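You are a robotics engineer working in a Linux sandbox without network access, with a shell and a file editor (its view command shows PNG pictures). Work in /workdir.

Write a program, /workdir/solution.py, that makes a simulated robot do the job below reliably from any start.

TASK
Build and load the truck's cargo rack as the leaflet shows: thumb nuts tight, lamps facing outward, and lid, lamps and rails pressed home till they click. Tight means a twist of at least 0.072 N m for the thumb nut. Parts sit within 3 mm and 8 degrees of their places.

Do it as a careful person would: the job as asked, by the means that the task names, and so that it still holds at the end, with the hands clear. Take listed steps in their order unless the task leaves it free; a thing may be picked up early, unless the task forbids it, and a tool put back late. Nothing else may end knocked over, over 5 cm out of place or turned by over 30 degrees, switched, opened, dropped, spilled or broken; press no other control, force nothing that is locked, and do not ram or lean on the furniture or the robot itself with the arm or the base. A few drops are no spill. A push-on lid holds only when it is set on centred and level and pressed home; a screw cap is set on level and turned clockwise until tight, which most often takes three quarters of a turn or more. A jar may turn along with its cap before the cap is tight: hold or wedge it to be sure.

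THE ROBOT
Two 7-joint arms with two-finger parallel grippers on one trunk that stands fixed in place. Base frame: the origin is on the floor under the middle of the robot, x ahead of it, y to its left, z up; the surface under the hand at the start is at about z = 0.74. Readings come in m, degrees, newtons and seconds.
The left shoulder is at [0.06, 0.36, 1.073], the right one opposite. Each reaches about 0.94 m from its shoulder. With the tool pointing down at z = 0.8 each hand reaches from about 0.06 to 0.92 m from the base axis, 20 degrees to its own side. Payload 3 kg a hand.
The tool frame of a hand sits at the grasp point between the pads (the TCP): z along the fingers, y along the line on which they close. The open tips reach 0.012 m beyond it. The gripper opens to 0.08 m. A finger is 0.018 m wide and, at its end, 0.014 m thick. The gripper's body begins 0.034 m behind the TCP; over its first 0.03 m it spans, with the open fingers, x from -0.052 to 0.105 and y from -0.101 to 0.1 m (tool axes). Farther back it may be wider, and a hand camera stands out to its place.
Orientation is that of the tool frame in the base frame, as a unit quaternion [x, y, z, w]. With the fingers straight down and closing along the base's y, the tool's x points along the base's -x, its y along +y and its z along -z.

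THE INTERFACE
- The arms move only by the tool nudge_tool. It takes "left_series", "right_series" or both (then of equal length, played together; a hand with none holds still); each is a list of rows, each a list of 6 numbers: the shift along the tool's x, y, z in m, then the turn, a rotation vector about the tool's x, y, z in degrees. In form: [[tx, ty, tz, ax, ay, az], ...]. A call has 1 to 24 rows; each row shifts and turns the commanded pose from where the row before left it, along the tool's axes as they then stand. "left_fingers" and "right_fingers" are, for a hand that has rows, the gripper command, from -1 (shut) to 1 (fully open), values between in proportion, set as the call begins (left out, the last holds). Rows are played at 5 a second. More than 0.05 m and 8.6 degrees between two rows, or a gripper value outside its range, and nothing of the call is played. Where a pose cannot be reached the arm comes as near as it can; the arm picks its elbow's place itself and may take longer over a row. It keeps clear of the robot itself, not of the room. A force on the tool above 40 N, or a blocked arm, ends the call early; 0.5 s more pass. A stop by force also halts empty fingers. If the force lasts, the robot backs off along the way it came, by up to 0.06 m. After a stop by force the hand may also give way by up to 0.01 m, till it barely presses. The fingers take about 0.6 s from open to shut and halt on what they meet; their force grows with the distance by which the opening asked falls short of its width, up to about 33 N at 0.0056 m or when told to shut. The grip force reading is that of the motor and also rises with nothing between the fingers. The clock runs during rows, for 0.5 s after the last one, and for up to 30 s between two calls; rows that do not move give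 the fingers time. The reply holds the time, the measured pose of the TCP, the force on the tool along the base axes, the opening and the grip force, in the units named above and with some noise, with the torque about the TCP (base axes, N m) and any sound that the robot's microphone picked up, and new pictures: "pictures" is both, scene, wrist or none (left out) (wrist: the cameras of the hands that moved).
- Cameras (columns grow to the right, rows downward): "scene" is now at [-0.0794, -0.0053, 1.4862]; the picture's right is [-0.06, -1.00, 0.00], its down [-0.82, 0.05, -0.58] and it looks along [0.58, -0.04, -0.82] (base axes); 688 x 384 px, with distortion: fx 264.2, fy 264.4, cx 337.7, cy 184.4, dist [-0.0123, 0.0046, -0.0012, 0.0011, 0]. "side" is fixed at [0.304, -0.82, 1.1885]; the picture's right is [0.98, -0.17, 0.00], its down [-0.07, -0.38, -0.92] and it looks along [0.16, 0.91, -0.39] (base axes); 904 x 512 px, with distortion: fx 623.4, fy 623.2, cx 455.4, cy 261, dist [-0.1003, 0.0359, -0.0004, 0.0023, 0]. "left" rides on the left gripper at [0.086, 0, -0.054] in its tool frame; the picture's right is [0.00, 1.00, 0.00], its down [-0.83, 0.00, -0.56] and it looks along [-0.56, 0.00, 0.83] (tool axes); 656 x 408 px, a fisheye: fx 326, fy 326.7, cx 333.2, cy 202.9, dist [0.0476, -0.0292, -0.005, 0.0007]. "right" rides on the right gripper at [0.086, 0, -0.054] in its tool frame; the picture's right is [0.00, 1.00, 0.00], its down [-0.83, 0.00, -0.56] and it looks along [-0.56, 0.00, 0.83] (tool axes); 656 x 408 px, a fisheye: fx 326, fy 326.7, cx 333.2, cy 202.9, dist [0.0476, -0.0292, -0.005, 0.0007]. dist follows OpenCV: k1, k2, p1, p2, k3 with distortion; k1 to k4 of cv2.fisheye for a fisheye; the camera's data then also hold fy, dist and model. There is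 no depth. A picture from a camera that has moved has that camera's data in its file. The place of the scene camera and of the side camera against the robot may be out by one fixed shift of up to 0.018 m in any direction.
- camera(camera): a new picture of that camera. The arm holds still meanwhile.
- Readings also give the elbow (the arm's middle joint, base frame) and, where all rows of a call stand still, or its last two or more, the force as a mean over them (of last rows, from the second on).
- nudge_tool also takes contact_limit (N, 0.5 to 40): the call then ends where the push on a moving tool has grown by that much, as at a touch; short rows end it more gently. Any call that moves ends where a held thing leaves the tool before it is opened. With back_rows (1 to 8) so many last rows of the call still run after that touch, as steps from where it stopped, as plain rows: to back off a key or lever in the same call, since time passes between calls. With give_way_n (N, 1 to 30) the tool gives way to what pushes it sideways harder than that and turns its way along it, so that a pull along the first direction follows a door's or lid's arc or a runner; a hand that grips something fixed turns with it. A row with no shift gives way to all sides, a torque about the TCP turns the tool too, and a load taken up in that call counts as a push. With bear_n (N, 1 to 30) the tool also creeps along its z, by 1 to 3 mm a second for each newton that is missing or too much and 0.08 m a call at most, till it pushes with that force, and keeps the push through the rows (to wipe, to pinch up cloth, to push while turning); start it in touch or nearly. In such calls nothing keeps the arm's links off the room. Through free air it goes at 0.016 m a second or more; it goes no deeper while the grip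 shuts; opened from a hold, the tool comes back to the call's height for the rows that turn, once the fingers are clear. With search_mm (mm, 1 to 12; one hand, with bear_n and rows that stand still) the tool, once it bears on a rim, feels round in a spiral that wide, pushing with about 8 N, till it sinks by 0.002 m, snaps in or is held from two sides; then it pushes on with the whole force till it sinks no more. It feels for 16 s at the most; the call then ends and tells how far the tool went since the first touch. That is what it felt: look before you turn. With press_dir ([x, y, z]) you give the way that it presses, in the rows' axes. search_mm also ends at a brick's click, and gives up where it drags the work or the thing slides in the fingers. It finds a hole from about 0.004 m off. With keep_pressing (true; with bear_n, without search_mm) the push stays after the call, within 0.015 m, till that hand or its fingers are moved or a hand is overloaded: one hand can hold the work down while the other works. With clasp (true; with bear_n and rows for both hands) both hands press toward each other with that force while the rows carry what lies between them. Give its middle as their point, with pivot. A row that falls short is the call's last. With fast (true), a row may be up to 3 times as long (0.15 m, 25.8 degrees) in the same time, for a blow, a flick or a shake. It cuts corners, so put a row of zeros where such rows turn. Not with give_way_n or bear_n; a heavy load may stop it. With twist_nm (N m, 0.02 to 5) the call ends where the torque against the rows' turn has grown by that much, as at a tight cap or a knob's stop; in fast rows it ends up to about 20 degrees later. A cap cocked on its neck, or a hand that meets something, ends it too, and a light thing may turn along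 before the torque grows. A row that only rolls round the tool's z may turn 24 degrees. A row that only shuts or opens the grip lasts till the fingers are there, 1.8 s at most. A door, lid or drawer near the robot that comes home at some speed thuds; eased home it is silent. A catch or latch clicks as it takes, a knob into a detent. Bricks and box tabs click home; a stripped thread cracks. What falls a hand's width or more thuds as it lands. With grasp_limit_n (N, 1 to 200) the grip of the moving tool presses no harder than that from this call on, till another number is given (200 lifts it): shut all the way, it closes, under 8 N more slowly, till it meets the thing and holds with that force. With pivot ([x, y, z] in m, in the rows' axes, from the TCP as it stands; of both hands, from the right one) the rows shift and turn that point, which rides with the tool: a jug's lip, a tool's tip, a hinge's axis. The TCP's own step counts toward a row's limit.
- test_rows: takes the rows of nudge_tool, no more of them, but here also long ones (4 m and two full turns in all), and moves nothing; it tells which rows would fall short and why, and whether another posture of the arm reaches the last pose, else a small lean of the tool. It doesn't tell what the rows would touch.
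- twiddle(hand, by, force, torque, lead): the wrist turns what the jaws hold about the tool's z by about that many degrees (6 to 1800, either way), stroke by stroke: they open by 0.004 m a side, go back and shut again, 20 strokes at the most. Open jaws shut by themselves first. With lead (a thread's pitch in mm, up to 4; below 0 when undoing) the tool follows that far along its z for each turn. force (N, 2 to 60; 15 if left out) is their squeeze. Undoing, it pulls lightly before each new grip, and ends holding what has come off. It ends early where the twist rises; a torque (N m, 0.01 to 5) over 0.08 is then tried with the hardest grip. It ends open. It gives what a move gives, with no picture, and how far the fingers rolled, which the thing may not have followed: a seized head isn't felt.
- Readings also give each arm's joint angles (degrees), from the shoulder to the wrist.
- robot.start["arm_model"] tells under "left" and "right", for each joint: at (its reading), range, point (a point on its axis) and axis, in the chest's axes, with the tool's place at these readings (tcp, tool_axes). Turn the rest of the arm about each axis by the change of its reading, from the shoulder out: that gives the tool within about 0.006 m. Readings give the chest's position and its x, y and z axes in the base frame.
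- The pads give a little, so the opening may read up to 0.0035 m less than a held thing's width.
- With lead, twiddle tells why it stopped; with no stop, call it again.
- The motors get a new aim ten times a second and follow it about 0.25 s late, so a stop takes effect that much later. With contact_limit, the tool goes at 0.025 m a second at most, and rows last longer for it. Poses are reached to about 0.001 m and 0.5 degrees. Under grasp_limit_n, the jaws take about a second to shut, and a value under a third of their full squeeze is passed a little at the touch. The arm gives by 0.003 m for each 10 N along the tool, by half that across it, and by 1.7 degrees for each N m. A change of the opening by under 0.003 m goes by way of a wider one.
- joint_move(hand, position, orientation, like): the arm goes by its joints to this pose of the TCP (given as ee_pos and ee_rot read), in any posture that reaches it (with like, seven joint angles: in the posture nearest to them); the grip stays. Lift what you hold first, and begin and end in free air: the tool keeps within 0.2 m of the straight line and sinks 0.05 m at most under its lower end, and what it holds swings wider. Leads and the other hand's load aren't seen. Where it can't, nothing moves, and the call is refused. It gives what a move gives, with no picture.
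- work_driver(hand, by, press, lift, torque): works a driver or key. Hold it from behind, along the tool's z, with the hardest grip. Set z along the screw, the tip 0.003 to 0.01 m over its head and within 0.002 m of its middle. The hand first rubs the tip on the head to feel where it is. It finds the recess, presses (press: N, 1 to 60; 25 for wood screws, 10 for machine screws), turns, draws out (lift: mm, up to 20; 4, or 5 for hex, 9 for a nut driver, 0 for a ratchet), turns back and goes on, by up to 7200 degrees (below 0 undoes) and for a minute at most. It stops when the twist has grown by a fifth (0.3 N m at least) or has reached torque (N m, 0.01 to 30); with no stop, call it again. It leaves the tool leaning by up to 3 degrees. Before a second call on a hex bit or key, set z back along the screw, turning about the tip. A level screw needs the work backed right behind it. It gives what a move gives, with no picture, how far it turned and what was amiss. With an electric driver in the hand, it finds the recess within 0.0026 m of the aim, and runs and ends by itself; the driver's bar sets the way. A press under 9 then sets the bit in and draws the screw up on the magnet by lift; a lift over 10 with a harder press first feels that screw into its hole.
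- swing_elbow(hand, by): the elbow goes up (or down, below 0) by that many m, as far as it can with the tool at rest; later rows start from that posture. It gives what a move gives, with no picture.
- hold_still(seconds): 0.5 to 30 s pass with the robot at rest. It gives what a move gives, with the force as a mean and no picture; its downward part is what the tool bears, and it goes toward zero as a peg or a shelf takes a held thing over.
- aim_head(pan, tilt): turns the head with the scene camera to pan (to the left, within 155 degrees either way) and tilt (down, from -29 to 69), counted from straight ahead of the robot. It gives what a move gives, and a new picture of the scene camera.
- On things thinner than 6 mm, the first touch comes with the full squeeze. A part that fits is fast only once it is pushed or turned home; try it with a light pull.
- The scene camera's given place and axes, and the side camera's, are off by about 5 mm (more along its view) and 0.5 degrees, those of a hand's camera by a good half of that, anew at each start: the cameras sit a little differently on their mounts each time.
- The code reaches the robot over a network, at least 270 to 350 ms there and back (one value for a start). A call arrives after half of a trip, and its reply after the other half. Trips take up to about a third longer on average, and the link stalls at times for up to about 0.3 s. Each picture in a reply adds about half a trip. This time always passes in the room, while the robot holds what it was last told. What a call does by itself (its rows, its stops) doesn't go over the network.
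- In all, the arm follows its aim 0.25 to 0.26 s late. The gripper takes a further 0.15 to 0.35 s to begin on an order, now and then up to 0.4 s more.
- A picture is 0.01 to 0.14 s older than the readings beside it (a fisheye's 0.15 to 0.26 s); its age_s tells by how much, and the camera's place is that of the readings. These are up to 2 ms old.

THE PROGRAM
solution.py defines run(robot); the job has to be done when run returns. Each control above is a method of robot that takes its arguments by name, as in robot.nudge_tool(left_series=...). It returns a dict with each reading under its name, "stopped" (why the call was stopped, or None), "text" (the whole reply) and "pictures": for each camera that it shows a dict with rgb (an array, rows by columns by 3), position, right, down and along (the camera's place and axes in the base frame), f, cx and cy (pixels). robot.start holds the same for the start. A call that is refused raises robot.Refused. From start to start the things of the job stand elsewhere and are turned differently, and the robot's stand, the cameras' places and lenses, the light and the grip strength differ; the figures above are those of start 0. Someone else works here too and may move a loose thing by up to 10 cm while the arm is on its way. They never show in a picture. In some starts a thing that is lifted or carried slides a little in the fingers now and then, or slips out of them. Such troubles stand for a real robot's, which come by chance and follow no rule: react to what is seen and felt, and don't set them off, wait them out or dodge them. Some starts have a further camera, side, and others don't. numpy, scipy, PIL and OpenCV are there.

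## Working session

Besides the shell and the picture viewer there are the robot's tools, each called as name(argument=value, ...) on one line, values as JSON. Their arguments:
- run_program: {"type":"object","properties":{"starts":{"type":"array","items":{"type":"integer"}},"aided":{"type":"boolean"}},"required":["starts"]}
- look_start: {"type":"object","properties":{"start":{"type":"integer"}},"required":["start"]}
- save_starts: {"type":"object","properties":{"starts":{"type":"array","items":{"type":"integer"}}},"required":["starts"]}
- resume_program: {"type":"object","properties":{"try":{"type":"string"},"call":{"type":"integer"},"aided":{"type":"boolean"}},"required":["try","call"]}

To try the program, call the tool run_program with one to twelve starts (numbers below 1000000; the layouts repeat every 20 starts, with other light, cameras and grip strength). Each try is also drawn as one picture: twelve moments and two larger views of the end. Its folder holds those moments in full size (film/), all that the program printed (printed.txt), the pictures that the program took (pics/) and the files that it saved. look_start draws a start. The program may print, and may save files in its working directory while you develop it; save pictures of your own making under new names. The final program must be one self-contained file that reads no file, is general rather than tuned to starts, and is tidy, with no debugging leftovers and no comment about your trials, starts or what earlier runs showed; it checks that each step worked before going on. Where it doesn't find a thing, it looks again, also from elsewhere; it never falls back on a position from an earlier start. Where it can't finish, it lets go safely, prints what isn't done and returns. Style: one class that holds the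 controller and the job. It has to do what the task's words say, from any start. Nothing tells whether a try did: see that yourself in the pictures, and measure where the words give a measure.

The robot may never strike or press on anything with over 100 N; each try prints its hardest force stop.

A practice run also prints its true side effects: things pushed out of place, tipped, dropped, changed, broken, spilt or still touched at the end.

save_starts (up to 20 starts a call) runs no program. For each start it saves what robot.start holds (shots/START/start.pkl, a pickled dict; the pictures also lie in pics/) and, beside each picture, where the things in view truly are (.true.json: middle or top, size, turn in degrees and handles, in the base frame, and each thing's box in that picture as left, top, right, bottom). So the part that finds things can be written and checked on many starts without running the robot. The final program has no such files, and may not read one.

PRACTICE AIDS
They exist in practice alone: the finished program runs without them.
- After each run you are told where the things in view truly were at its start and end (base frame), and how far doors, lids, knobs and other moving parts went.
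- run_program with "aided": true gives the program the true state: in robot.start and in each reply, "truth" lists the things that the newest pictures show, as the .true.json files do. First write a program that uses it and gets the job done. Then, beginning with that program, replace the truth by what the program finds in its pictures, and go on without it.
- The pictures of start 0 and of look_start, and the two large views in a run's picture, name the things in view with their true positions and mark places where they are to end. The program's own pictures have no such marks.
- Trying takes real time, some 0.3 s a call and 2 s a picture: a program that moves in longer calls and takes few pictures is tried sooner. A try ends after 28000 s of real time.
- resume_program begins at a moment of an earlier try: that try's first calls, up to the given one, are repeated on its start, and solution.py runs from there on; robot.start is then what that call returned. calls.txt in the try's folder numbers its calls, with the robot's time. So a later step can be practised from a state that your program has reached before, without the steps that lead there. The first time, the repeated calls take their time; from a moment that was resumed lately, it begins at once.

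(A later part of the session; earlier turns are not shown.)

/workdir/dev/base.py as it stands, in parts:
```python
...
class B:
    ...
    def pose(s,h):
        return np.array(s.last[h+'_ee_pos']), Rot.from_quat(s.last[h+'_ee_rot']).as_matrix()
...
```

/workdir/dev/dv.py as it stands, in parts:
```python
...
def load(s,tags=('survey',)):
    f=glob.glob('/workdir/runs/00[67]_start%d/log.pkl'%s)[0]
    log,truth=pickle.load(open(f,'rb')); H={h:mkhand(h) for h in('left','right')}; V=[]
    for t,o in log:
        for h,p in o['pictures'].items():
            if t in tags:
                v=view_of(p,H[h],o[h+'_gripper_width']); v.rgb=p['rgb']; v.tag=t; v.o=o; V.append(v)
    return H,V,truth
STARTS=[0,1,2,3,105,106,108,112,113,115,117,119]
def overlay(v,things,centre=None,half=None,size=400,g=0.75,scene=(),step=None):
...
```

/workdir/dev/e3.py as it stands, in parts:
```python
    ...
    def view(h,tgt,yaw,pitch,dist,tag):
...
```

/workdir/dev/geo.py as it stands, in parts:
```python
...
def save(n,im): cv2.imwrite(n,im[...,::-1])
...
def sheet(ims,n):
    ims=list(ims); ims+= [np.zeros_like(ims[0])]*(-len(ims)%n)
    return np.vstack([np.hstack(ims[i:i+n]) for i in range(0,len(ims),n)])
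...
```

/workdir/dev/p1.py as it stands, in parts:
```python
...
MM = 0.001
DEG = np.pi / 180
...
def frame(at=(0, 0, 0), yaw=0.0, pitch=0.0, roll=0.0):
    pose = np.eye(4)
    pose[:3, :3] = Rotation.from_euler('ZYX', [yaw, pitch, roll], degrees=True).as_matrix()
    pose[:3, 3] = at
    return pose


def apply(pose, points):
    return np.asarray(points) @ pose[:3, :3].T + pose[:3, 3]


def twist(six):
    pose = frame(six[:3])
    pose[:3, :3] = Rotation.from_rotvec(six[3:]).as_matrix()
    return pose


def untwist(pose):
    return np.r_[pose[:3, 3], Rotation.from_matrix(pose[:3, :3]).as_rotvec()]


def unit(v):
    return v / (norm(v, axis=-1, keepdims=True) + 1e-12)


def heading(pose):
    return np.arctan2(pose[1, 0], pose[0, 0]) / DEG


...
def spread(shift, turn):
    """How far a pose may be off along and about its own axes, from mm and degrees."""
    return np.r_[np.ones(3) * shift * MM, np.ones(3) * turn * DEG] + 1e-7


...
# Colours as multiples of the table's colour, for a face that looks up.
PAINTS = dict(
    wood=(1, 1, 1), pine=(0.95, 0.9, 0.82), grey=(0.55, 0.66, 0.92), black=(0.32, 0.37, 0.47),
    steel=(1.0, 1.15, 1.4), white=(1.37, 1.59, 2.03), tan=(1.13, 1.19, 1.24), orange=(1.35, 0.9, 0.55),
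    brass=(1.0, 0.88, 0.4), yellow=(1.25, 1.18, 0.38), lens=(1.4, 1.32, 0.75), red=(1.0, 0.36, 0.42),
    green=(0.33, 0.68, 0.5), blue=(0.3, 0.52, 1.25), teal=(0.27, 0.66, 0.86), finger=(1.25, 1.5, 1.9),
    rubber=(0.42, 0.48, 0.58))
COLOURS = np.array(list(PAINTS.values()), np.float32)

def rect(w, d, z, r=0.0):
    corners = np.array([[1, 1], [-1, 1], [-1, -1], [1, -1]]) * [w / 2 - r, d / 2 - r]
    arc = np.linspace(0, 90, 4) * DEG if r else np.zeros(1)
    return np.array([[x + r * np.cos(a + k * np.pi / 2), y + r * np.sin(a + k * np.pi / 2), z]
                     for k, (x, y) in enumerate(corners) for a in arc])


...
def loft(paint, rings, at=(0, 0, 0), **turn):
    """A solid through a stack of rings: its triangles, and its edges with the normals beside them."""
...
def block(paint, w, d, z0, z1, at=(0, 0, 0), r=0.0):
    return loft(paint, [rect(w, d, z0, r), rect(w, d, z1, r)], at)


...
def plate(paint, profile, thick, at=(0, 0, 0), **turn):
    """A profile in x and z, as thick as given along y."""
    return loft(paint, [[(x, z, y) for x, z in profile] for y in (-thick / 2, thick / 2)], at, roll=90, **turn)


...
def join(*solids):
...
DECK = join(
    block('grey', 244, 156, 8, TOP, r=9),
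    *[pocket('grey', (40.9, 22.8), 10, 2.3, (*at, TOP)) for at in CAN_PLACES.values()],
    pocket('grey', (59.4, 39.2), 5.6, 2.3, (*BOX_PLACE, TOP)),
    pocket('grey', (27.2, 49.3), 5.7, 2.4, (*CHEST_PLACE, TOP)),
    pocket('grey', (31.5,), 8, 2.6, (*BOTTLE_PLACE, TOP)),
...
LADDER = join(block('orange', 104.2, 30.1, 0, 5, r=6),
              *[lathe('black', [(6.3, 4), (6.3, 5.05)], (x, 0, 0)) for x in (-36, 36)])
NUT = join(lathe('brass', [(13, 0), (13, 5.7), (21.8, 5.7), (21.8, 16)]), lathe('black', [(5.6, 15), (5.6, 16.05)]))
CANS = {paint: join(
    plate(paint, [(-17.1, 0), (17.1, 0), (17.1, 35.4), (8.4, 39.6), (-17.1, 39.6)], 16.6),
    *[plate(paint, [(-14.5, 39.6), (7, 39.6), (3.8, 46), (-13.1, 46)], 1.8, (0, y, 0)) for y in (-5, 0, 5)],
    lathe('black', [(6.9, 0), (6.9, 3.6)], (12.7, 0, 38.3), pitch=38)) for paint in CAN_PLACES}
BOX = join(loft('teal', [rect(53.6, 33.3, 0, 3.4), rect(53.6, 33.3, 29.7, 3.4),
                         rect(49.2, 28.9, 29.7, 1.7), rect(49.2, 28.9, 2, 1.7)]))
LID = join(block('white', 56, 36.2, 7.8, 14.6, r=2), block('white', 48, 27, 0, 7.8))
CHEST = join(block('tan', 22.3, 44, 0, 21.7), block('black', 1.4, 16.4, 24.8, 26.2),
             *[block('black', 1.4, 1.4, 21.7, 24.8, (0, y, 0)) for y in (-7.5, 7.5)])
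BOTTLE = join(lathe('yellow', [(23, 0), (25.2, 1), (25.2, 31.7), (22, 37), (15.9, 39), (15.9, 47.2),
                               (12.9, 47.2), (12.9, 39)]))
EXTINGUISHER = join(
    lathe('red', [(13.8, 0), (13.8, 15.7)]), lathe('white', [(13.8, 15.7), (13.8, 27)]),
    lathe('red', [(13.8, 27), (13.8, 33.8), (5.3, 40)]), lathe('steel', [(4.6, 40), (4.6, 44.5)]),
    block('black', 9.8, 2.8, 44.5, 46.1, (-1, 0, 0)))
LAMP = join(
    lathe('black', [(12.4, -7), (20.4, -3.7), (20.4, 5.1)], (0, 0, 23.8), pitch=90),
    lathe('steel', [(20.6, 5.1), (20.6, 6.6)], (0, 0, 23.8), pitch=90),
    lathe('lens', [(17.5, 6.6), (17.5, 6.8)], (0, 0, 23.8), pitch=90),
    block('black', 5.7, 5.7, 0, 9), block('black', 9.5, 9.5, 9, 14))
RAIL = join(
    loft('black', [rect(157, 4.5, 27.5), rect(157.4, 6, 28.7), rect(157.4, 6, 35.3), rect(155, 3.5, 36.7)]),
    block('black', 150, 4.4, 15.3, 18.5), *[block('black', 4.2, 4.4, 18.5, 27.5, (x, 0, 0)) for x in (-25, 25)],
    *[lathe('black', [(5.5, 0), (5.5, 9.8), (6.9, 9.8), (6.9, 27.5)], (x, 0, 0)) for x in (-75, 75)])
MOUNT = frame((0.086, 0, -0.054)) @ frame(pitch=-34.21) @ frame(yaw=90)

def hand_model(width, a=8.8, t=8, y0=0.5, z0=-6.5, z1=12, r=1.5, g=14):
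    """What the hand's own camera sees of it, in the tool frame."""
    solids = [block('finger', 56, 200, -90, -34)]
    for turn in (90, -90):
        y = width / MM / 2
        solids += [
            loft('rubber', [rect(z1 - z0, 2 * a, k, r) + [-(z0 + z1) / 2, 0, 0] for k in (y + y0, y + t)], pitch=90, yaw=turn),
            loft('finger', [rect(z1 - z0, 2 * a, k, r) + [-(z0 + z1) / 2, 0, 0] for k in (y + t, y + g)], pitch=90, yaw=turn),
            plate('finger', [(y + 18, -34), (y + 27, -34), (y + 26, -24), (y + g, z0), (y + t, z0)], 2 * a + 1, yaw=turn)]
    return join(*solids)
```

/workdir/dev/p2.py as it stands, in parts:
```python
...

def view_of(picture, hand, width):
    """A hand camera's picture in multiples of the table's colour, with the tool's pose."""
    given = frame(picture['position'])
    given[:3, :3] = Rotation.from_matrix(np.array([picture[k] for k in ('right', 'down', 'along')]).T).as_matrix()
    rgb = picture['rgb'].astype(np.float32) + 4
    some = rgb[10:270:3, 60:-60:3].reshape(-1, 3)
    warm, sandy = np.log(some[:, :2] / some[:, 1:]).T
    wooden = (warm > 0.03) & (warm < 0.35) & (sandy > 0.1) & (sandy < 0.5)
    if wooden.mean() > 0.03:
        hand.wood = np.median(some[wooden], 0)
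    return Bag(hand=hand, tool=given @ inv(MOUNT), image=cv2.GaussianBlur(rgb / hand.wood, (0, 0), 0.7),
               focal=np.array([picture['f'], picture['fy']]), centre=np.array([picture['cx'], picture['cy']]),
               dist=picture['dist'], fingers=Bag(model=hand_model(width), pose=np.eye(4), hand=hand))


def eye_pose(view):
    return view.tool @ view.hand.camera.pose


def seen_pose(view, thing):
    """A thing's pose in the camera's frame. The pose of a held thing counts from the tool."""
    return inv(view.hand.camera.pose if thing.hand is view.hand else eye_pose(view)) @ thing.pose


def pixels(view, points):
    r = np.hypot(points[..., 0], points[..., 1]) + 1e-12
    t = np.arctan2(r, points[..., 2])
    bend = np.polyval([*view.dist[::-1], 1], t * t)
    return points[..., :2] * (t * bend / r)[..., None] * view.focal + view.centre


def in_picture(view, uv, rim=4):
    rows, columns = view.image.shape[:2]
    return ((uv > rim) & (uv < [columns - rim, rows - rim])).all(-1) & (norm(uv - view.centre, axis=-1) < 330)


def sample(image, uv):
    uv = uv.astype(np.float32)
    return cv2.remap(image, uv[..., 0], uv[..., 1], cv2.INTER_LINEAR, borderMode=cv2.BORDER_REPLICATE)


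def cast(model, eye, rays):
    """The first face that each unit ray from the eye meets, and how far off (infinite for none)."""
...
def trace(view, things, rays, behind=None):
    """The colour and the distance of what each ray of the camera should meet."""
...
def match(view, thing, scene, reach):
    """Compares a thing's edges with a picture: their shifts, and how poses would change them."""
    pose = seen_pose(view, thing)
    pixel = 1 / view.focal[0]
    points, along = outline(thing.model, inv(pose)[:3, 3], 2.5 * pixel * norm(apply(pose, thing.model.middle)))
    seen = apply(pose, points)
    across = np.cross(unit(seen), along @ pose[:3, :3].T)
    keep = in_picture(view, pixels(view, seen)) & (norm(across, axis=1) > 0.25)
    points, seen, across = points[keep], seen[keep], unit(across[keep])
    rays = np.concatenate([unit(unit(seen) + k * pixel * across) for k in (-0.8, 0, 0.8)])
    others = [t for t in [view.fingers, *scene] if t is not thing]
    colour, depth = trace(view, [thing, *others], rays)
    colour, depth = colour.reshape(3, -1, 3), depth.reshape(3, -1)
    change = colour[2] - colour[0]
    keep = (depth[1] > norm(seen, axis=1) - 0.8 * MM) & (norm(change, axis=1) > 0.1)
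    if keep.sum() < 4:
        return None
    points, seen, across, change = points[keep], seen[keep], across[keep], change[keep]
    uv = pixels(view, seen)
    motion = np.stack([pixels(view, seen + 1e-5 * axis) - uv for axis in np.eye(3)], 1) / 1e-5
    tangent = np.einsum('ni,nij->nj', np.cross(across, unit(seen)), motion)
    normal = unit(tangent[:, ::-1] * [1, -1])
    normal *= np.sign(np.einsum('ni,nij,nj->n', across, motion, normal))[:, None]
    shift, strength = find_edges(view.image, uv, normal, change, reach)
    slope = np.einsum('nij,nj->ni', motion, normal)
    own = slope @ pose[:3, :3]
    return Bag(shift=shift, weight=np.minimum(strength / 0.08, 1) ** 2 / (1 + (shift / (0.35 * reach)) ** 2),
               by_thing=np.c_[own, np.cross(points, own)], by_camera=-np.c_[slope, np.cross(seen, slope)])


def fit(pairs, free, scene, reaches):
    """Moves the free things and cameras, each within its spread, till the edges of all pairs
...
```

View /workdir/v/a.png

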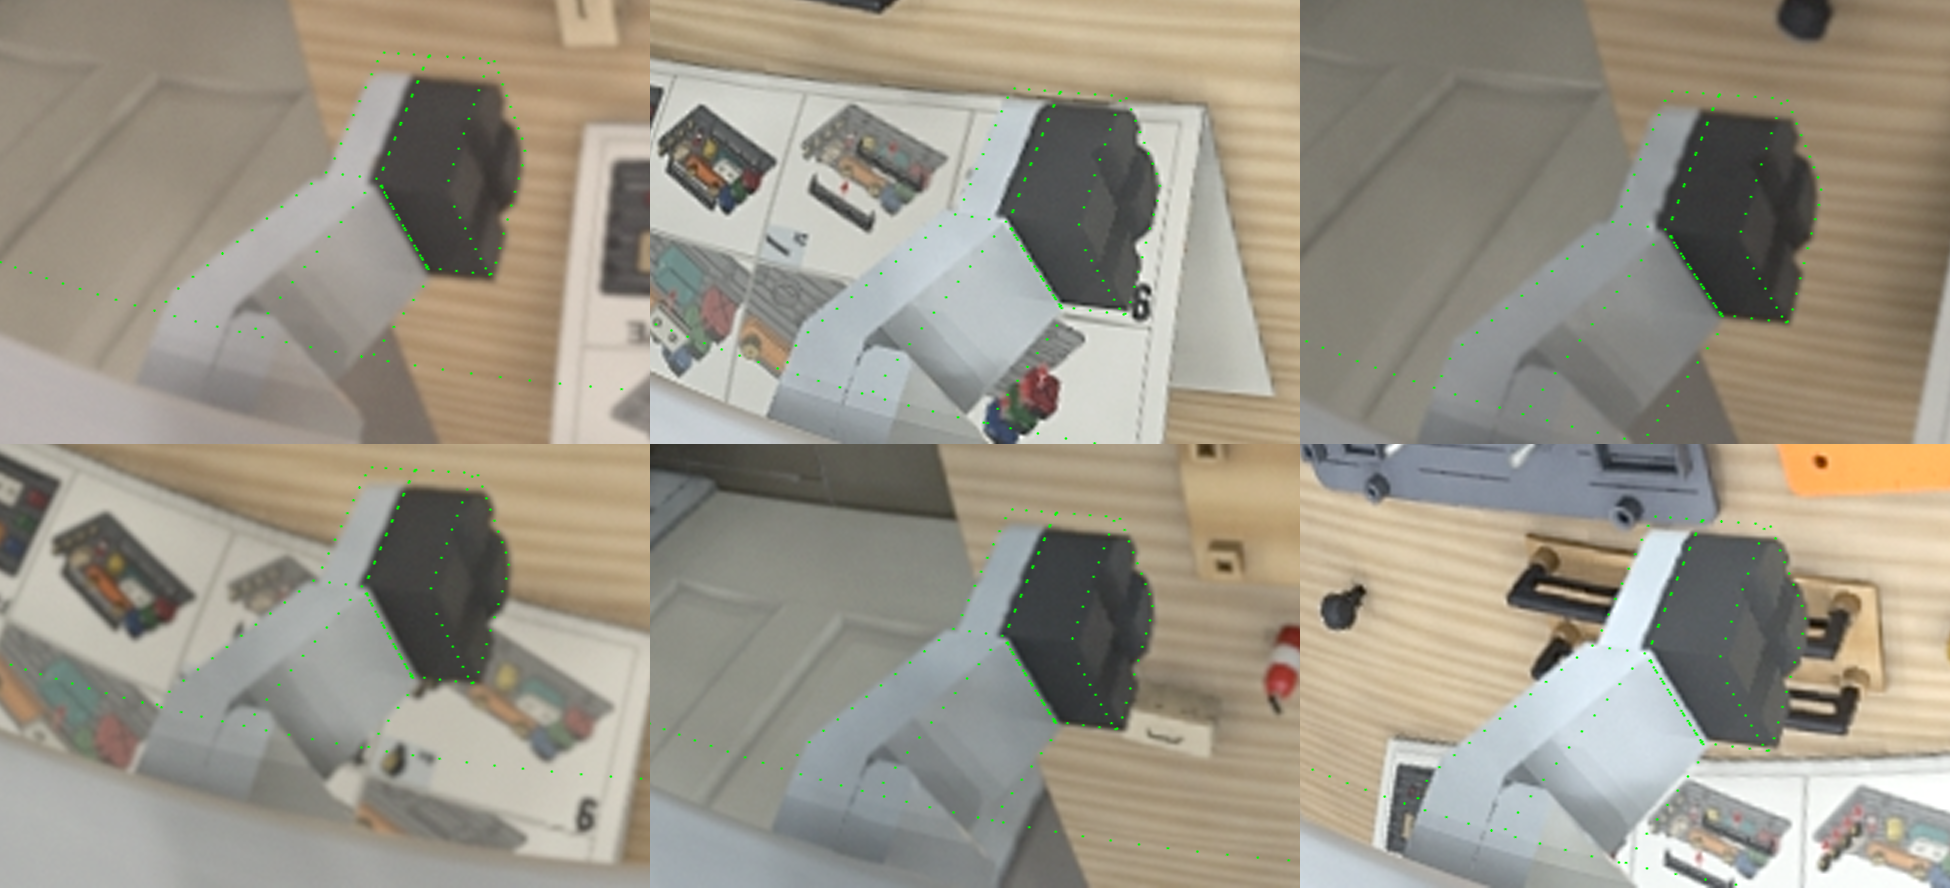

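```bash
cd /workdir/dev; cat > cal3.py <<'E'
from dv import *
from scipy.optimize import minimize
def pads(width,a=8.8,t=8,y0=0.5,z0=-8,z1=10,r=1.5,g=14,x=0):
    S=[]
    for turn in(90,-90):
        y=width/MM/2
        S+=[loft('rubber',[rect(z1-z0,2*a,k,r)+[-(z0+z1)/2,0,0] for k in(y+y0,y+t)],(x,0,0),pitch=90,yaw=turn),
            loft('finger',[rect(z1-z0,2*a,k,r)+[-(z0+z1)/2,0,0] for k in(y+t,y+g)],(x,0,0),pitch=90,yaw=turn),
            plate('finger',[(y+18,-34),(y+27,-34),(y+26,-24),(y+g,z0),(y+t,z0)],2*a+1,yaw=turn)]
    return join(*S[0::3]),join(*S[1::3],*S[2::3])
cams=[]
for s in (0,1,2,3):
    H,V,truth=load(s,('survey','deck')); t=truth[0]
    deck=Bag(model=DECK,pose=frame((*t['centre'][:2],0.74),t['yaw']),hand=None)
    fit([(v,deck) for v in V],[(deck,spread((10,10,0),(0,0,5)))]+[(h.camera,spread(3,0.15)) for h in H.values()],[],(10,8,6,4,3,2,2))
    for h in H.values():
        W=[v for v in V if v.hand is h]; v=W[0]; v.image=np.mean([w.image for w in W],0); v.rgb=np.mean([w.rgb for w in W],0); cams.append(v)
pickle.dump(cams,open('cams.pkl','wb'))
names=['a','t','y0','z0','z1','r']; x0=np.array([8.8,8.3,1.2,-8,10,1.5])
offs=[np.eye(4) for c in cams]
def setup(x):
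    P,Q=pads(0.08,**dict(zip(names,x))); out=[]
    for v,o in zip(cams,offs):
        v.fingers=Bag(model=Q,pose=o,hand=v.hand); out.append(Bag(model=P,pose=o,hand=v.hand))
    return out
def cost(x):
    M=[match(v,p,[],3) for v,p in zip(cams,setup(x))]
    return -np.mean([m.weight.mean() for m in M])
x=x0
for it in range(4):
    for i,(v,p) in enumerate(zip(cams,setup(x))):
        fit([(v,p)],[(p,spread(3,0))],[],(6,4,3,2,2)); offs[i]=p.pose
    O=np.array([o[:3,3]*1000 for o in offs]); print(x,cost(x),O.mean(0),O.std(0))
    x=minimize(cost,x,method='Powell',bounds=[(a-1.4,a+1.4) for a in x0],options=dict(maxfev=120,xtol=0.03)).x
print(O)
save('../v/a.png',sheet([overlay(v,[p],size=656*5,scene=[v.fingers],step=0.0005)[1300:2000,650:1200] for v,p in list(zip(cams,setup(x)))[:3]],3))
E
time python3 cal3.py
```

```text
[ 8.8  8.3  1.2 -8.  10.   1.5] -0.4085514419419939 [-1.65 -0.02  2.  ] [0.17 0.12 0.43]
[ 8.64  8.51  0.54 -7.95  9.35  1.85] -0.5678365077829848 [-1.63  0.    2.02] [0.31 0.2  0.5 ]
[ 8.4   8.32  0.52 -8.16  9.67  2.04] -0.5914944660633317 [-1.7  -0.    2.03] [0.29 0.2  0.51]
[ 8.29  8.27  0.47 -8.21  9.67  2.04] -0.5953155918052959 [-1.65  0.    2.03] [0.28 0.2  0.51]
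[[-1.42 -0.11  2.34]
 [-1.8  -0.13  1.28]
 [-2.06  0.24  2.3 ]
 [-1.23 -0.21  1.55]
 [-1.82  0.    2.66]
 [-1.5   0.32  1.86]
 [-1.4   0.17  2.71]
 [-1.96 -0.27  1.53]]
real	0m26.444s
user	0m38.886s
sys	0m0.312s
```

View /workdir/v/a.png

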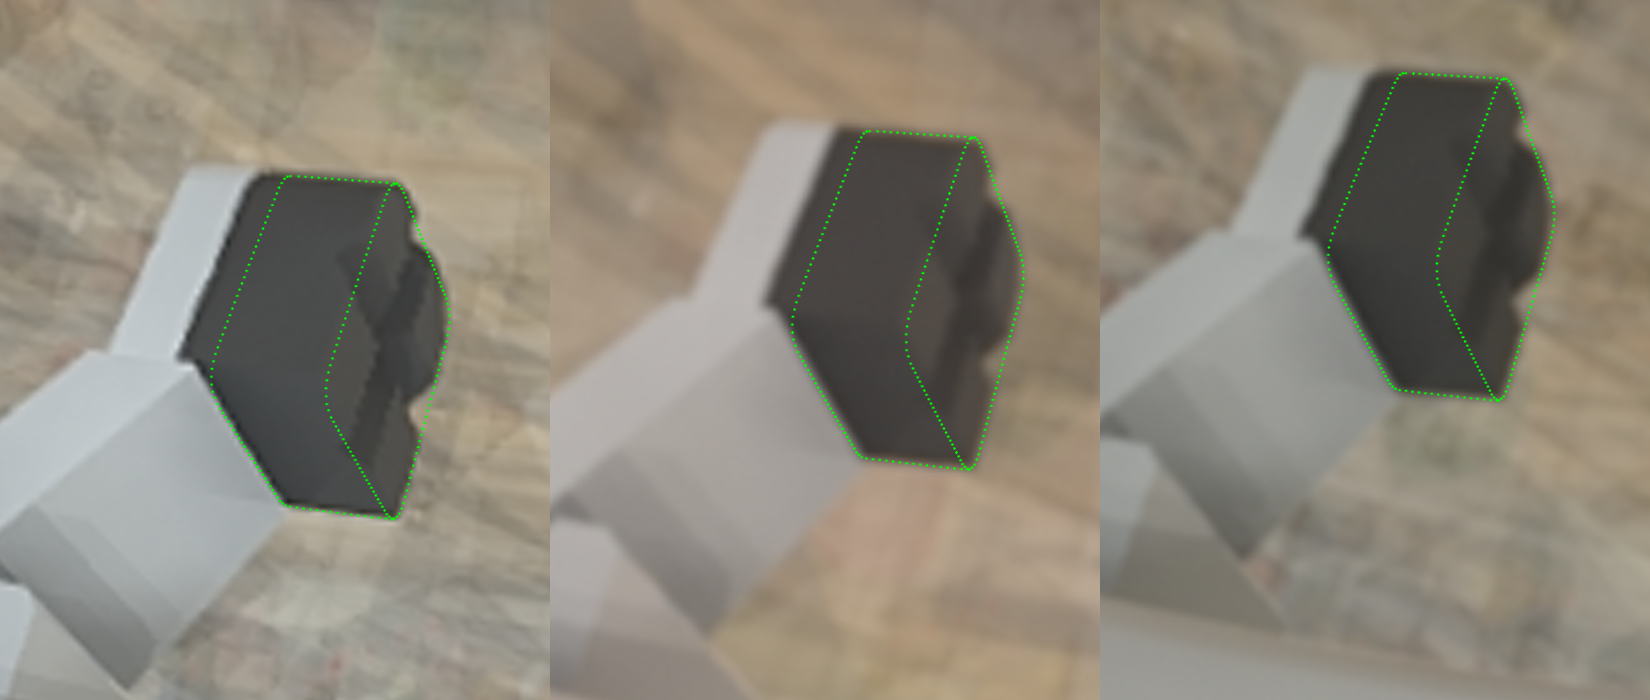

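```bash
cd /workdir/dev; cat > cal4.py <<'E'
from dv import *
def pads(width,a=8.5,t=9.6,u=7.6,y0=0,z0=-7,z1=10.6,r=2,g=14):
    S=[]
    for turn in(90,-90):
        y=width/MM/2
        S+=[loft('rubber',[rect(z1-z0,2*a,k,r)+[-(z0+z1)/2,0,0] for k in(y+y0,y+t)],pitch=90,yaw=turn),
            loft('finger',[rect(z1-z0,2*a,k,r)+[-(z0+z1)/2,0,0] for k in(y+t,y+g)],pitch=90,yaw=turn),
            plate('finger',[(y+18,-34),(y+27,-34),(y+26,-24),(y+g,z0),(y+u,z0)],2*a+1,yaw=turn)]
    return join(*S[0::3]),join(*S[1::3],*S[2::3])
if __name__=='__main__':
  for wp,wr in((0,0),(1,0),(0.5,0),(1,1),(.5,.5)):
    O=[];Q=[]
    for s in (0,1,2,3):
        H,V,truth=load(s,('survey','deck')); t=truth[0]
        for v in V:
            E=frame(v.o[v.hand.name+'_ee_pos']); E[:3,:3]=Rotation.from_quat(v.o[v.hand.name+'_ee_rot']).as_matrix()
            d=untwist(inv(v.tool)@E)
            cam=apply(v.tool,MOUNT[:3,3])*(1-wp)+wp*apply(E,MOUNT[:3,3])
            v.tool=v.tool@twist(np.r_[0,0,0,d[3:]*wr]); v.tool[:3,3]=cam-v.tool[:3,:3]@MOUNT[:3,3]
        deck=Bag(model=DECK,pose=frame((*t['centre'][:2],0.74),t['yaw']),hand=None)
        Q.append(fit([(v,deck) for v in V],[(deck,spread((10,10,0),(0,0,5)))]+[(h.camera,spread(3,0.15)) for h in H.values()],[],(10,8,6,4,3,2,2)))
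        for h in H.values():
            W=[v for v in V if v.hand is h]; v=W[0]; v.image=np.mean([w.image for w in W],0)
            P,F=pads(0.08); v.fingers=Bag(model=F,pose=np.eye(4),hand=h); p=Bag(model=P,pose=np.eye(4),hand=h)
            fit([(v,p)],[(p,spread(3,0))],[],(6,4,3,2,2)); O.append(p.pose[:3,3]*1000)
    O=np.array(O); print(wp,wr,np.round(Q,3),O[0::2].mean(0),O[1::2].mean(0),O.std(0))
  print(list(V[0].o['pictures']['left']['position']),list(V[0].o['pictures']['left']['along']))
E
time python3 cal4.py
```

```text
0 0 [0.55 0.51 0.58 0.53] [-0.35  0.05  0.5 ] [-0.36 -0.09 -0.4 ] [0.31 0.22 0.5 ]
1 0 [0.55 0.52 0.6  0.54] [-0.02  0.    0.06] [-0.19 -0.    0.09] [0.18 0.09 0.2 ]
0.5 0 [0.55 0.52 0.59 0.54] [-0.19  0.03  0.28] [-0.27 -0.04 -0.15] [0.23 0.13 0.3 ]
1 1 [0.54 0.52 0.58 0.53] [0.06 0.04 0.03] [-0.1   0.03  0.09] [0.24 0.1  0.18]
0.5 0.5 [0.55 0.52 0.59 0.53] [-0.15  0.04  0.26] [-0.23 -0.02 -0.14] [0.24 0.13 0.28]
[np.float64(0.2914), np.float64(0.3292), np.float64(1.0749)] [np.float64(0.3256), np.float64(0.003), np.float64(-0.9456)]
real	1m0.354s
user	1m57.902s
sys	0m0.271s
```

```bash
cd /workdir/dev; python3 - <<'E'
s=open('p1.py').read()
i=s.index('def hand_model')
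s=s[:i]+'''def hand_models(width):
    """The pads, and the rest of what a hand's own camera sees of it, in the tool frame."""
    y = width / MM / 2
    pads, rest = [], [block('finger', 46, 200, -90, -34)]
    for turn in (90, -90):
        for solids, paint, span in ((pads, 'rubber', (0, 9.6)), (rest, 'finger', (9.6, 14))):
            solids.append(loft(paint, [rect(17.6, 17, y + k, 2) - [1.8, 0, 0] for k in span], pitch=90, yaw=turn))
        rest.append(plate('finger', [(y + 14, -34), (y + 27, -34), (y + 26, -24), (y + 14, -7), (y + 7.6, -7)],
                          18, yaw=turn))
    return join(*pads), join(*rest)
'''
open('p1.py','w').write(s)
s=open('p2.py').read()
i=s.index('def view_of'); j=s.index('def eye_pose')
s=s[:i]+'''def view_of(reply, hand):
    """A hand camera's picture in multiples of the table's colour, with the tool's pose."""
    picture = reply['pictures'][hand.name]
    tool = frame(reply[hand.name + '_ee_pos'])
    axes = np.array([picture[k] for k in ('right', 'down', 'along')]).T
    tool[:3, :3] = Rotation.from_matrix(axes).as_matrix() @ MOUNT[:3, :3].T
    rgb = picture['rgb'].astype(np.float32) + 4
    some = rgb[10:270:3, 60:-60:3].reshape(-1, 3)
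    warm, sandy = np.log(some[:, :2] / some[:, 1:]).T
    wooden = (warm > 0.03) & (warm < 0.35) & (sandy > 0.1) & (sandy < 0.5)
    if wooden.mean() > 0.03:
        hand.wood = np.median(some[wooden], 0)
    return Bag(hand=hand, tool=tool, image=cv2.GaussianBlur(rgb / hand.wood, (0, 0), 0.7), dist=picture['dist'],
               focal=np.array([picture['f'], picture['fy']]), centre=np.array([picture['cx'], picture['cy']]),
               fingers=[Bag(model=model, pose=np.eye(4), hand=hand)
                        for model in hand_models(reply[hand.name + '_gripper_width'])])


'''+s[j:]
s=s.replace('[view.fingers, *scene]','[*view.fingers, *scene]')
open('p2.py','w').write(s)
s=open('dv.py').read()
s=s.replace("view_of(p,H[h],o[h+'_gripper_width'])","view_of(o,H[h])")
s+='''
MODELS={'cargo rack deck':DECK,'sand ladder':LADDER,'red jerry can':CANS['red'],'green jerry can':CANS['green'],'blue jerry can':CANS['blue'],'model cool box':BOX,'model gas bottle':BOTTLE,'model fire extinguisher':EXTINGUISHER,'model tool chest':CHEST,'thumb nut':NUT,'cool box lid':LID,'model spot lamp':LAMP}
def from_truth(t): return Bag(name=t['name'],model=MODELS[t['name']],pose=frame((*t['centre'][:2],t['foot_top_z'][0]),t['yaw']),hand=None)
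'''
open('dv.py','w').write(s)
E
cat > col.py <<'E'
from dv import *
def features(colour):
    log = np.log(np.maximum(colour, 0.03))
    return np.stack([log[...,0]-log[...,1], log[...,2]-log[...,1], log.mean(-1)], -1)
acc={}; keep={}
for s in STARTS:
    H,V,truth=load(s); T=[from_truth(t) for t in truth]; deck=T[0]
    cams=[(h.camera,spread(4,0.4)) for h in H.values()]
    pairs=[(v,v.fingers[0]) for v in V]
    fit(pairs,[(h.camera,spread(4,0.01)) for h in H.values()],[],(20,14,8,5,3))
    q=fit(pairs+[(v,deck) for v in V],[(deck,spread((10,10,3),(0,0,5)))]+cams,[],(8,6,4,3,2,2))
    print(s,round(q,2),deck.pose[:3,3]*1000,[untwist(inv(MOUNT)@h.camera.pose)*1000 for h in H.values()])
    keep[s]=({h:H[h].camera.pose for h in H},deck.pose)
    out=[]
    for t in T[1:]:
        W=sorted([v for v in V if in_picture(v,pixels(v,apply(seen_pose(v,t),t.model.middle)),30)],key=lambda v:norm(seen_pose(v,t)[:3,3]))[:4]
        p0=t.pose
        q=fit([(v,t) for v in W],[(t,spread((3,3,0),(0,0,5)))],T,(3,2,2)); out.append('%s %.2f %.1f'%(t.name.split()[-1][:3],q,norm(untwist(inv(p0)@t.pose)[:2])*1000))
        t.W=W
    if s in(0,113): print(out)
    deck.W=V[2:8]
    for t in T:
        for v in t.W:
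            G=seen_pose(v,t); eye=inv(G)[:3,3]; X=np.random.uniform(t.model.corners.min(0),t.model.corners.max(0),(600,3)); r=unit(X-eye)
            fc,d=cast(t.model,eye,r); rc=r@G[:3,:3].T; uv=pixels(v,rc)
            ok=np.isfinite(d)&in_picture(v,uv)&(trace(v,T+v.fingers,rc)[1]>d-1e-4)
            for k in([1,0,0],[-1,0,0],[0,1,0],[0,-1,0]):
                f2,d2=cast(t.model,eye,unit(rc+np.array(k)*1.5/326)@G[:3,:3]); ok&=np.isfinite(d2)&(t.model.paint[f2]==t.model.paint[fc])
            if not ok.any(): continue
            col=sample(v.image,uv[ok][:,None])[:,0]; nz=t.model.normals[fc[ok],2]; pa=t.model.paint[fc[ok]]
            for q in set(pa):
                for top in(0,1):
                    m=(pa==q)&((nz>0.6)==top)
                    if m.sum()>3: acc.setdefault((list(PAINTS)[q],top),[]).append(np.median(col[m],0))
pickle.dump(keep,open('calib.pkl','wb'))
for k in sorted(acc):
    a=np.array(acc[k]); F=features(a); print(k,len(a),np.median(a,0),np.median(F,0),F.std(0))
E
time python3 col.py
```

```text
0 0.58 [434.66  35.49 739.56] [array([ 0.26, -1.12, -1.16, -0.88,  2.73,  0.23]), array([-0.5 ,  1.26, -4.29,  0.55,  0.07,  1.38])]
['lad 0.60 0.6', 'lad 0.66 0.5', 'can 0.57 0.1', 'can 0.64 1.0', 'can 0.65 0.2', 'box 0.49 1.1', 'bot 0.50 0.2', 'ext 0.58 0.6', 'che 0.51 0.5', 'nut 0.63 1.1', 'nut 0.68 0.6', 'lid 0.66 0.6', 'lam 0.53 0.6', 'lam 0.57 1.2', 'lam 0.49 0.9']
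1 0.49 [453.26  -6.51 737.81] [array([ 2.59,  0.9 , -4.51, -9.19, -4.02, -2.35]), array([-1.52, -1.3 ,  1.57, -3.64, -1.05,  3.27])]
2 0.6 [599.67  32.21 740.56] [array([-1.07,  0.77,  1.03, -3.18,  4.29, -1.57]), array([ 1.9 , -0.55, -4.67, -3.77,  0.5 , -1.98])]
3 0.57 [450.21  92.47 740.44] [array([ 2.46,  1.11,  0.88,  3.05, -0.1 ,  0.49]), array([ 1.47, -0.99, -4.76, -3.93,  1.48,  0.26])]
105 0.59 [451.1   42.26 740.2 ] [array([-1.16, -0.93, -0.5 , -0.38, -1.46, -1.65]), array([ 2.39,  1.22,  0.03, -3.05,  7.74, -3.95])]
106 0.57 [537.84 -46.07 740.28] [array([ 0.5 , -0.33,  0.05, -4.38, -6.81, -2.25]), array([  3.17,   3.5 ,  -1.92, -10.34,  -4.88,  -0.23])]
108 0.59 [469.48 126.87 739.47] [array([ 2.43,  3.86,  5.63, -3.9 , -0.02,  5.68]), array([-2.28, -0.9 ,  5.7 , -3.36,  0.45,  1.54])]
112 0.6 [582.5   25.53 740.  ] [array([-2.92, -1.3 , -1.97, -9.92, -3.71, -1.98]), array([ 0.25, -1.49,  0.65, -6.38,  4.58, -0.15])]
113 0.61 [562.65 -14.98 739.61] [array([ 0.12,  1.9 , -1.09, -3.17,  0.31, -2.13]), array([ 2.03,  0.51,  2.55, -4.09, -0.21,  1.04])]
['lad 0.63 0.6', 'lad 0.66 0.7', 'can 0.63 0.2', 'can 0.64 0.4', 'can 0.63 1.1', 'box 0.53 0.3', 'bot 0.58 1.1', 'ext 0.64 1.4', 'che 0.57 0.4', 'nut 0.41 0.2', 'nut 0.67 0.4', 'lid 0.69 1.1', 'lam 0.68 1.7', 'lam 0.52 0.4', 'lam 0.64 1.7']
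115 0.61 [547.72 -21.27 740.  ] [array([-0.05,  0.6 , -1.35, -0.26,  4.89, -0.59]), array([ 1.35, -1.33,  0.41, -1.36, -1.21,  3.05])]
117 0.57 [383.57  48.17 739.83] [array([ 0.88,  2.13, -1.91, -1.81,  1.4 ,  4.14]), array([ 1.08,  0.38, -0.71, -0.7 ,  2.3 ,  4.08])]
119 0.61 [593.79  27.06 740.14] [array([-1.38, -1.06, -5.75,  2.94, -4.57,  0.29]), array([ 0.55,  3.23,  1.56, -1.06, -2.12, -0.84])]
('black', 0) 151 [0.27 0.3  0.37] [-0.1   0.19 -1.17] [0.21 0.14 0.27]
('black', 1) 330 [0.35 0.37 0.43] [-0.14  0.23 -1.01] [0.3  0.61 0.34]
('blue', 0) 46 [0.29 0.45 0.91] [-0.43  0.71 -0.72] [0.06 0.05 0.11]
('blue', 1) 46 [0.31 0.55 1.21] [-0.53  0.8  -0.52] [0.04 0.02 0.14]
('brass', 0) 83 [0.76 0.65 0.32] [ 0.15 -0.71 -0.61] [0.05 0.14 0.23]
('brass', 1) 92 [1.26 1.16 0.63] [ 0.08 -0.62 -0.03] [0.04 0.07 0.29]
('green', 0) 46 [0.33 0.61 0.42] [-0.6  -0.33 -0.83] [0.09 0.11 0.18]
('green', 1) 46 [0.36 0.74 0.57] [-0.7  -0.27 -0.62] [0.08 0.08 0.17]
('grey', 0) 61 [0.33 0.41 0.56] [-0.2   0.33 -0.86] [0.03 0.03 0.22]
('grey', 1) 66 [0.57 0.69 0.96] [-0.19  0.32 -0.32] [0.03 0.03 0.23]
('lens', 0) 45 [0.99 0.98 0.67] [ 0.03 -0.42 -0.13] [0.06 0.16 0.23]
('orange', 0) 24 [1.03 0.66 0.43] [ 0.44 -0.48 -0.41] [0.04 0.09 0.29]
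('orange', 1) 91 [1.44 0.94 0.6 ] [ 0.42 -0.43 -0.07] [0.03 0.1  0.15]
('red', 0) 94 [0.79 0.32 0.35] [ 0.89  0.06 -0.81] [0.11 0.07 0.19]
('red', 1) 47 [0.91 0.36 0.44] [ 0.94  0.18 -0.64] [0.07 0.02 0.11]
('tan', 0) 43 [0.8  0.81 0.82] [-0.01 -0.01 -0.2 ] [0.05 0.06 0.21]
('tan', 1) 46 [1.26 1.35 1.43] [-0.06  0.04  0.3 ] [0.04 0.03 0.27]
('teal', 0) 44 [0.19 0.5  0.64] [-0.99  0.24 -0.93] [0.2  0.05 0.22]
('teal', 1) 44 [0.31 0.63 0.84] [-0.66  0.29 -0.61] [0.16 0.04 0.35]
('white', 0) 73 [1.01 1.09 1.32] [-0.07  0.19  0.12] [0.07 0.06 0.21]
('white', 1) 47 [1.49 1.72 2.16] [-0.16  0.24  0.57] [0.03 0.04 0.23]
('yellow', 0) 47 [1.09 1.05 0.32] [ 0.04 -1.21 -0.34] [0.04 0.16 0.17]
('yellow', 1) 47 [1.17 1.16 0.46] [ 0.03 -0.92 -0.16] [0.03 0.15 0.21]
real	0m33.275s
user	0m59.653s
sys	0m0.188s
```

```bash
cd /workdir/dev; python3 - <<'E'
s=open('p1.py').read()
i=s.index('PAINTS = dict('); j=s.index('COLOURS =')
s=s[:i]+'''PAINTS = dict(
    wood=(1, 1, 1), grey=(0.55, 0.67, 0.93), black=(0.35, 0.39, 0.48), steel=(1.0, 1.15, 1.4),
    white=(1.45, 1.66, 2.08), tan=(1.2, 1.27, 1.33), orange=(1.42, 0.93, 0.59), brass=(1.15, 1.03, 0.53),
    yellow=(1.3, 1.26, 0.43), lens=(1.4, 1.36, 0.88), red=(0.98, 0.39, 0.44), green=(0.39, 0.76, 0.56),
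    blue=(0.35, 0.57, 1.22), teal=(0.28, 0.65, 0.85), finger=(1.25, 1.5, 1.9), rubber=(0.42, 0.48, 0.58))
'''+s[j:]
open('p1.py','w').write(s)
s=open('p2.py').read()
i=s.index("    rgb = picture['rgb']"); j=s.index("               focal=")
s=s[:i]+'''    rgb = cv2.GaussianBlur(picture['rgb'].astype(np.float32) + 4, (0, 0), 0.7)
    return Bag(hand=hand, tool=tool, image=rgb / table_colour(rgb, hand), dist=picture['dist'],
'''+s[j:]
s=s.replace('''def view_of(''','''def features(colour):
    """Two measures of hue that shadows leave alone, and the brightness."""
    log = np.log(np.maximum(colour, 0.03))
    return np.stack([log[..., 0] - log[..., 1], log[..., 2] - log[..., 1], log.mean(-1)], -1)


def unlike(seen, expected):
    """From 0 for the same features to 1 for quite different ones."""
    off = (seen - expected) ** 2
    slack = 0.06 + 0.22 * norm(expected[..., :2], axis=-1)
    far = (off[..., 0] + off[..., 1]) / slack ** 2 + off[..., 2] / 0.25 ** 2
    return far / (far + 3)


def table_colour(rgb, hand):
    """The colour that the table has, or would have, at each pixel."""
    small = rgb[::4, ::4]
    hue = features(small)
    wooden = (abs(hue[..., 0] - 0.19) < 0.16) & (abs(hue[..., 1] + 0.3) < 0.2) & (hue[..., 2] > 3.7)
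    if wooden.mean() > 0.03:
        hand.wood = np.median(small[wooden], 0)
    hue = features(small / hand.wood)
    wooden = ((norm(hue[..., :2], axis=-1) < 0.08) & (abs(hue[..., 2]) < 0.7)).astype(np.float32)
    light, weight = (cv2.GaussianBlur(a, (0, 0), 9) for a in (wooden * hue[..., 2], wooden))
    return np.exp(cv2.resize(light / (weight + 0.02), rgb.shape[1::-1]))[..., None] * hand.wood


def view_of(''')
open('p2.py','w').write(s)
E
cat > p3.py <<'E'


# ---------------------------------------------------------------- finding things

CELL = 0.003
TABLE = np.stack(np.meshgrid(np.arange(0.15, 0.93, CELL), np.arange(-0.54, 0.6, CELL), [0], indexing='ij'), -1)[:, :, 0]


def best_views(views, thing, count):
    """The nearest views that show a thing well inside the picture and clear of the fingers."""
    def distance(view):
        middle = apply(seen_pose(view, thing), thing.model.middle)
        uv = pixels(view, middle)
        plain = in_picture(view, uv, 25) and (uv[1] < 265 or abs(uv[0] - view.centre[0]) < 80)
        return norm(middle) + (0 if plain else 1)
    return [view for view in sorted(views, key=distance)[:count] if distance(view) < 1]


def patch(view, thing, scene):
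    """What a picture shows round a thing, and what the rest of the scene would show there."""
    middle = apply(seen_pose(view, thing), thing.model.middle)
    half = (thing.model.radius + 5 * MM) / norm(middle)
    marks = np.linspace(-half, half, int(np.clip(2 * half * view.focal[0], 16, 40 + 500 * thing.model.radius)))
    right = unit(np.cross([0, 1, 0], middle))
    rays = unit(unit(middle) + marks[:, None] * right + marks[:, None, None] * np.cross(unit(middle), right))
    uv = pixels(view, rays)
    blur = max(0.6, 0.9 / ((marks[1] - marks[0]) * view.focal[0]))
    rest = trace(view, [t for t in [*view.fingers, *scene] if t is not thing], rays.reshape(-1, 3))
    return Bag(view=view, rays=rays, seen=features(sample(view.image, uv)), rest=rest, blur=blur,
               valid=in_picture(view, uv))


def merit(patches, thing):
    """How much better the pictures are explained with a thing than without it, up to 1."""
    gain, stake = 0, 1e-6
    for p in patches:
        colour, depth = trace(p.view, [thing], p.rays.reshape(-1, 3), p.rest)
        near = cv2.dilate((depth < p.rest[1]).reshape(p.valid.shape).astype(np.uint8), np.ones((7, 7))) * p.valid
        with_it, without = (unlike(p.seen, features(cv2.GaussianBlur(c.reshape(p.rays.shape), (0, 0), p.blur)))
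                            for c in (colour, p.rest[0]))
        gain += ((without - with_it) * near).sum()
        stake += ((np.maximum(without, with_it) + 0.05) * near).sum()
    return gain / stake


def over_table(view, height, steep=0.6):
    """Which cells of a plane over the table a picture shows, their rays and their distances."""
    eye = eye_pose(view)
    seen = apply(inv(eye), TABLE + [0, 0, height])
    far = norm(seen, axis=-1)
    shown = in_picture(view, pixels(view, seen)) & (eye[2, 3] - height > steep * far)
    return shown, unit(seen[shown]), far[shown]


def evidence(views, scene, paint, height):
    """For each cell of that plane, how much better a paint explains the pictures than the scene does."""
    total, count = np.zeros((2, *TABLE.shape[:2]), np.float32)
    wanted = features(0.9 * np.array(PAINTS[paint]))
    for view in views:
        shown, rays, far = over_table(view, height)
        colour, depth = trace(view, [*view.fingers, *scene], rays)
        column, row = np.rint(pixels(view, rays)).astype(int).T
        seen = features(view.image[row, column])
        free = depth > far - 5 * MM
        total[shown] += (unlike(seen, features(colour)) - unlike(seen, wanted)) * free
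        count[shown] += free
    return total / (count + 0.3)


def peaks(field, length, width):
    """Places and headings where an oblong of that size stands out from all four of its sides, best first."""
    radius = np.hypot(length, width) / 2
    marks = np.arange(-int(radius / CELL) - 5, int(radius / CELL) + 6) * CELL
    yaws = np.arange(0, 180, min(30, 6 * MM / radius / DEG))
    scores = []
    for yaw in yaws * DEG:
        u = marks[:, None] * np.cos(yaw) + marks * np.sin(yaw)
        v = marks * np.cos(yaw) - marks[:, None] * np.sin(yaw)
        within = abs(u) < length / 2, abs(v) < width / 2
        shapes = [within[0] & within[1]]
        shapes += [within[1] & (abs(s * u - length / 2 - 9 * MM) < 4 * MM) for s in (-1, 1)]
        shapes += [within[0] & (abs(s * v - width / 2 - 9 * MM) < 4 * MM) for s in (-1, 1)]
        inside, *sides = (cv2.filter2D(field, -1, (k / k.sum()).astype(np.float32)) for k in shapes)
        scores.append(np.minimum(2 * inside, inside - np.max(sides, 0)))
    score, turn = np.max(scores, 0), np.argmax(scores, 0)
    top = np.argwhere((score == ndimage.maximum_filter(score, 9)) & (score > 0.05))
    return sorted(((score[i, j], TABLE[i, j], yaws[turn[i, j]]) for i, j in top), key=lambda peak: -peak[0])


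def settle(thing, starts, views, scene, limits, reaches):
    """Fits a thing from each of several poses and keeps the best. Returns its merit."""
    thing.pose = starts[0]
    patches = [patch(view, thing, scene) for view in views]
    results = []
    for start in starts:
        thing.pose = start
        fit([(view, thing) for view in views], [(thing, limits)], scene, reaches)
        results.append((merit(patches, thing), thing.pose))
    best, thing.pose = max(results, key=lambda result: result[0])
    return best


def discover(kind, count, views, scene, table):
    """Up to so many things of a kind that the scene doesn't hold yet."""
    size = np.ptp(kind.model.corners, axis=0)
    field = evidence(views, scene, kind.paint, table + kind.levels[0] * MM + 0.8 * size[2])
    found = []
    for score, at, yaw in peaks(field, *size[:2])[:count + 5]:
        starts = [frame(at + [0, 0, table + kind.levels[0] * MM], yaw + k * 360 / kind.tries) for k in range(kind.tries)]
        thing = Bag(kind=kind, model=kind.model, pose=starts[0], hand=None)
        reach = 4 + 50 * kind.model.radius
        thing.merit = settle(thing, starts, best_views(views, thing, 4), scene + found,
                             spread((5, 5, 2), (0, 0, 15)), (reach, 0.7 * reach, 3, 2))
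        thing.score = score
        if thing.merit > 0.1:
            found.append(thing)
        if sum(thing.merit > 0.5 for thing in found) == count:
            break
    return sorted(found, key=lambda thing: -thing.merit)
E
cat > det.py <<'E'
from dv import *
K=lambda model,paint,tries,levels=(0,): Bag(model=model,paint=paint,tries=tries,levels=levels)
KINDS={'cargo rack deck':(K(DECK,'grey',2),1),'sand ladder':(K(LADDER,'orange',1,(10,)),2),'red jerry can':(K(CANS['red'],'red',2),1),'green jerry can':(K(CANS['green'],'green',2),1),'blue jerry can':(K(CANS['blue'],'blue',2),1),
'model cool box':(K(BOX,'teal',1),1),'model gas bottle':(K(BOTTLE,'yellow',1),1),'model fire extinguisher':(K(EXTINGUISHER,'red',8),1),'thumb nut':(K(NUT,'brass',1),2),'cool box lid':(K(LID,'white',1),1),'rail':(K(RAIL,'black',1,(5,)),2),'model spot lamp':(K(LAMP,'black',8),4),'model tool chest':(K(CHEST,'tan',1),1)}
def calibrate(H,V):
    for h in H.values():
        W=[v for v in V if v.hand is h]; m=Bag(**{**vars(W[0]),'image':np.mean([w.image for w in W],0)})
        R=[]
        for y in(-6,-3,0,3,6):
            for x in(-3,3):
                h.camera.pose=MOUNT@frame((x*MM,y*MM,0))
                R.append((fit([(m,m.fingers[0])],[(h.camera,spread(4,0.01))],[],(12,8,5,3,2)),h.camera.pose))
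        h.camera.pose=max(R,key=lambda r:r[0])[1]; h.m=m
for s in map(int,sys.argv[1:]) if sys.argv[1:] else STARTS:
    t0=time.time()
    H,V,truth=load(s); calibrate(H,V); scene=[]; table=0.74; line=[]
    for name,(kind,n) in KINDS.items():
        F=discover(kind,n,V,scene,table)
        if name=='cargo rack deck':
            deck=F[0]
            q=fit([(h.m,h.m.fingers[0]) for h in H.values()]*3+[(v,deck) for v in V],[(deck,spread((10,10,3),(0,0,5)))]+[(h.camera,spread(4,0.4)) for h in H.values()],[],(8,6,4,3,2,2))
            table=deck.pose[2,3]; line.append('z%.1f q%.2f'%(table*1000,q))
        T=[from_truth(t) for t in truth if t['name']==name]; w=name.split()[-1][:3]+':'
        for i,f in enumerate(F):
            d=[(norm(f.pose[:3,3]-t.pose[:3,3])*1000,(heading(f.pose)-heading(t.pose)+180)%360-180) for t in T]
            e,a=min(d) if d else (99,0)
            if kind.tries==1: a=(a+90)%180-90 if kind.model not in(NUT,BOTTLE) else 0
            w+=' %s%.2f'%('' if i<n else '~',f.merit)+('?' if e>10 else '(%.0f)'%e if e>2.2 else '')+('<%.0f>'%a if abs(a)>5 and e<10 else '')
        if len(F)<n: w+=' MISSING'
        line.append(w); scene+=F[:n]
    print(s,'%.0fs'%(time.time()-t0),' | '.join(line),flush=True)
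    pickle.dump(({h:H[h].camera.pose for h in H},[(t.kind.paint,t.pose) for t in scene]),open('det%d.pkl'%s,'wb'))
E
export OMP_NUM_THREADS=1 OPENBLAS_NUM_THREADS=1; (python3 det.py 0 1 2 3 105 106 > d1.txt 2>&1 &  python3 det.py 108 112 113 115 117 119 > d2.txt 2>&1; wait); cat d1.txt d2.txt
```

```text
Traceback (most recent call last):
  File "/workdir/dev/det.py", line 27, in <module>
    if kind.tries==1: a=(a+90)%180-90 if kind.model not in(NUT,BOTTLE) else 0
                                         ^^^^^^^^^^^^^^^^^^^^^^^^^^^^^
ValueError: operands could not be broadcast together with shapes (160,4,3) (144,4,3) 
Traceback (most recent call last):
  File "/workdir/dev/det.py", line 27, in <module>
    if kind.tries==1: a=(a+90)%180-90 if kind.model not in(NUT,BOTTLE) else 0
                                         ^^^^^^^^^^^^^^^^^^^^^^^^^^^^^
ValueError: operands could not be broadcast together with shapes (160,4,3) (144,4,3) 
```

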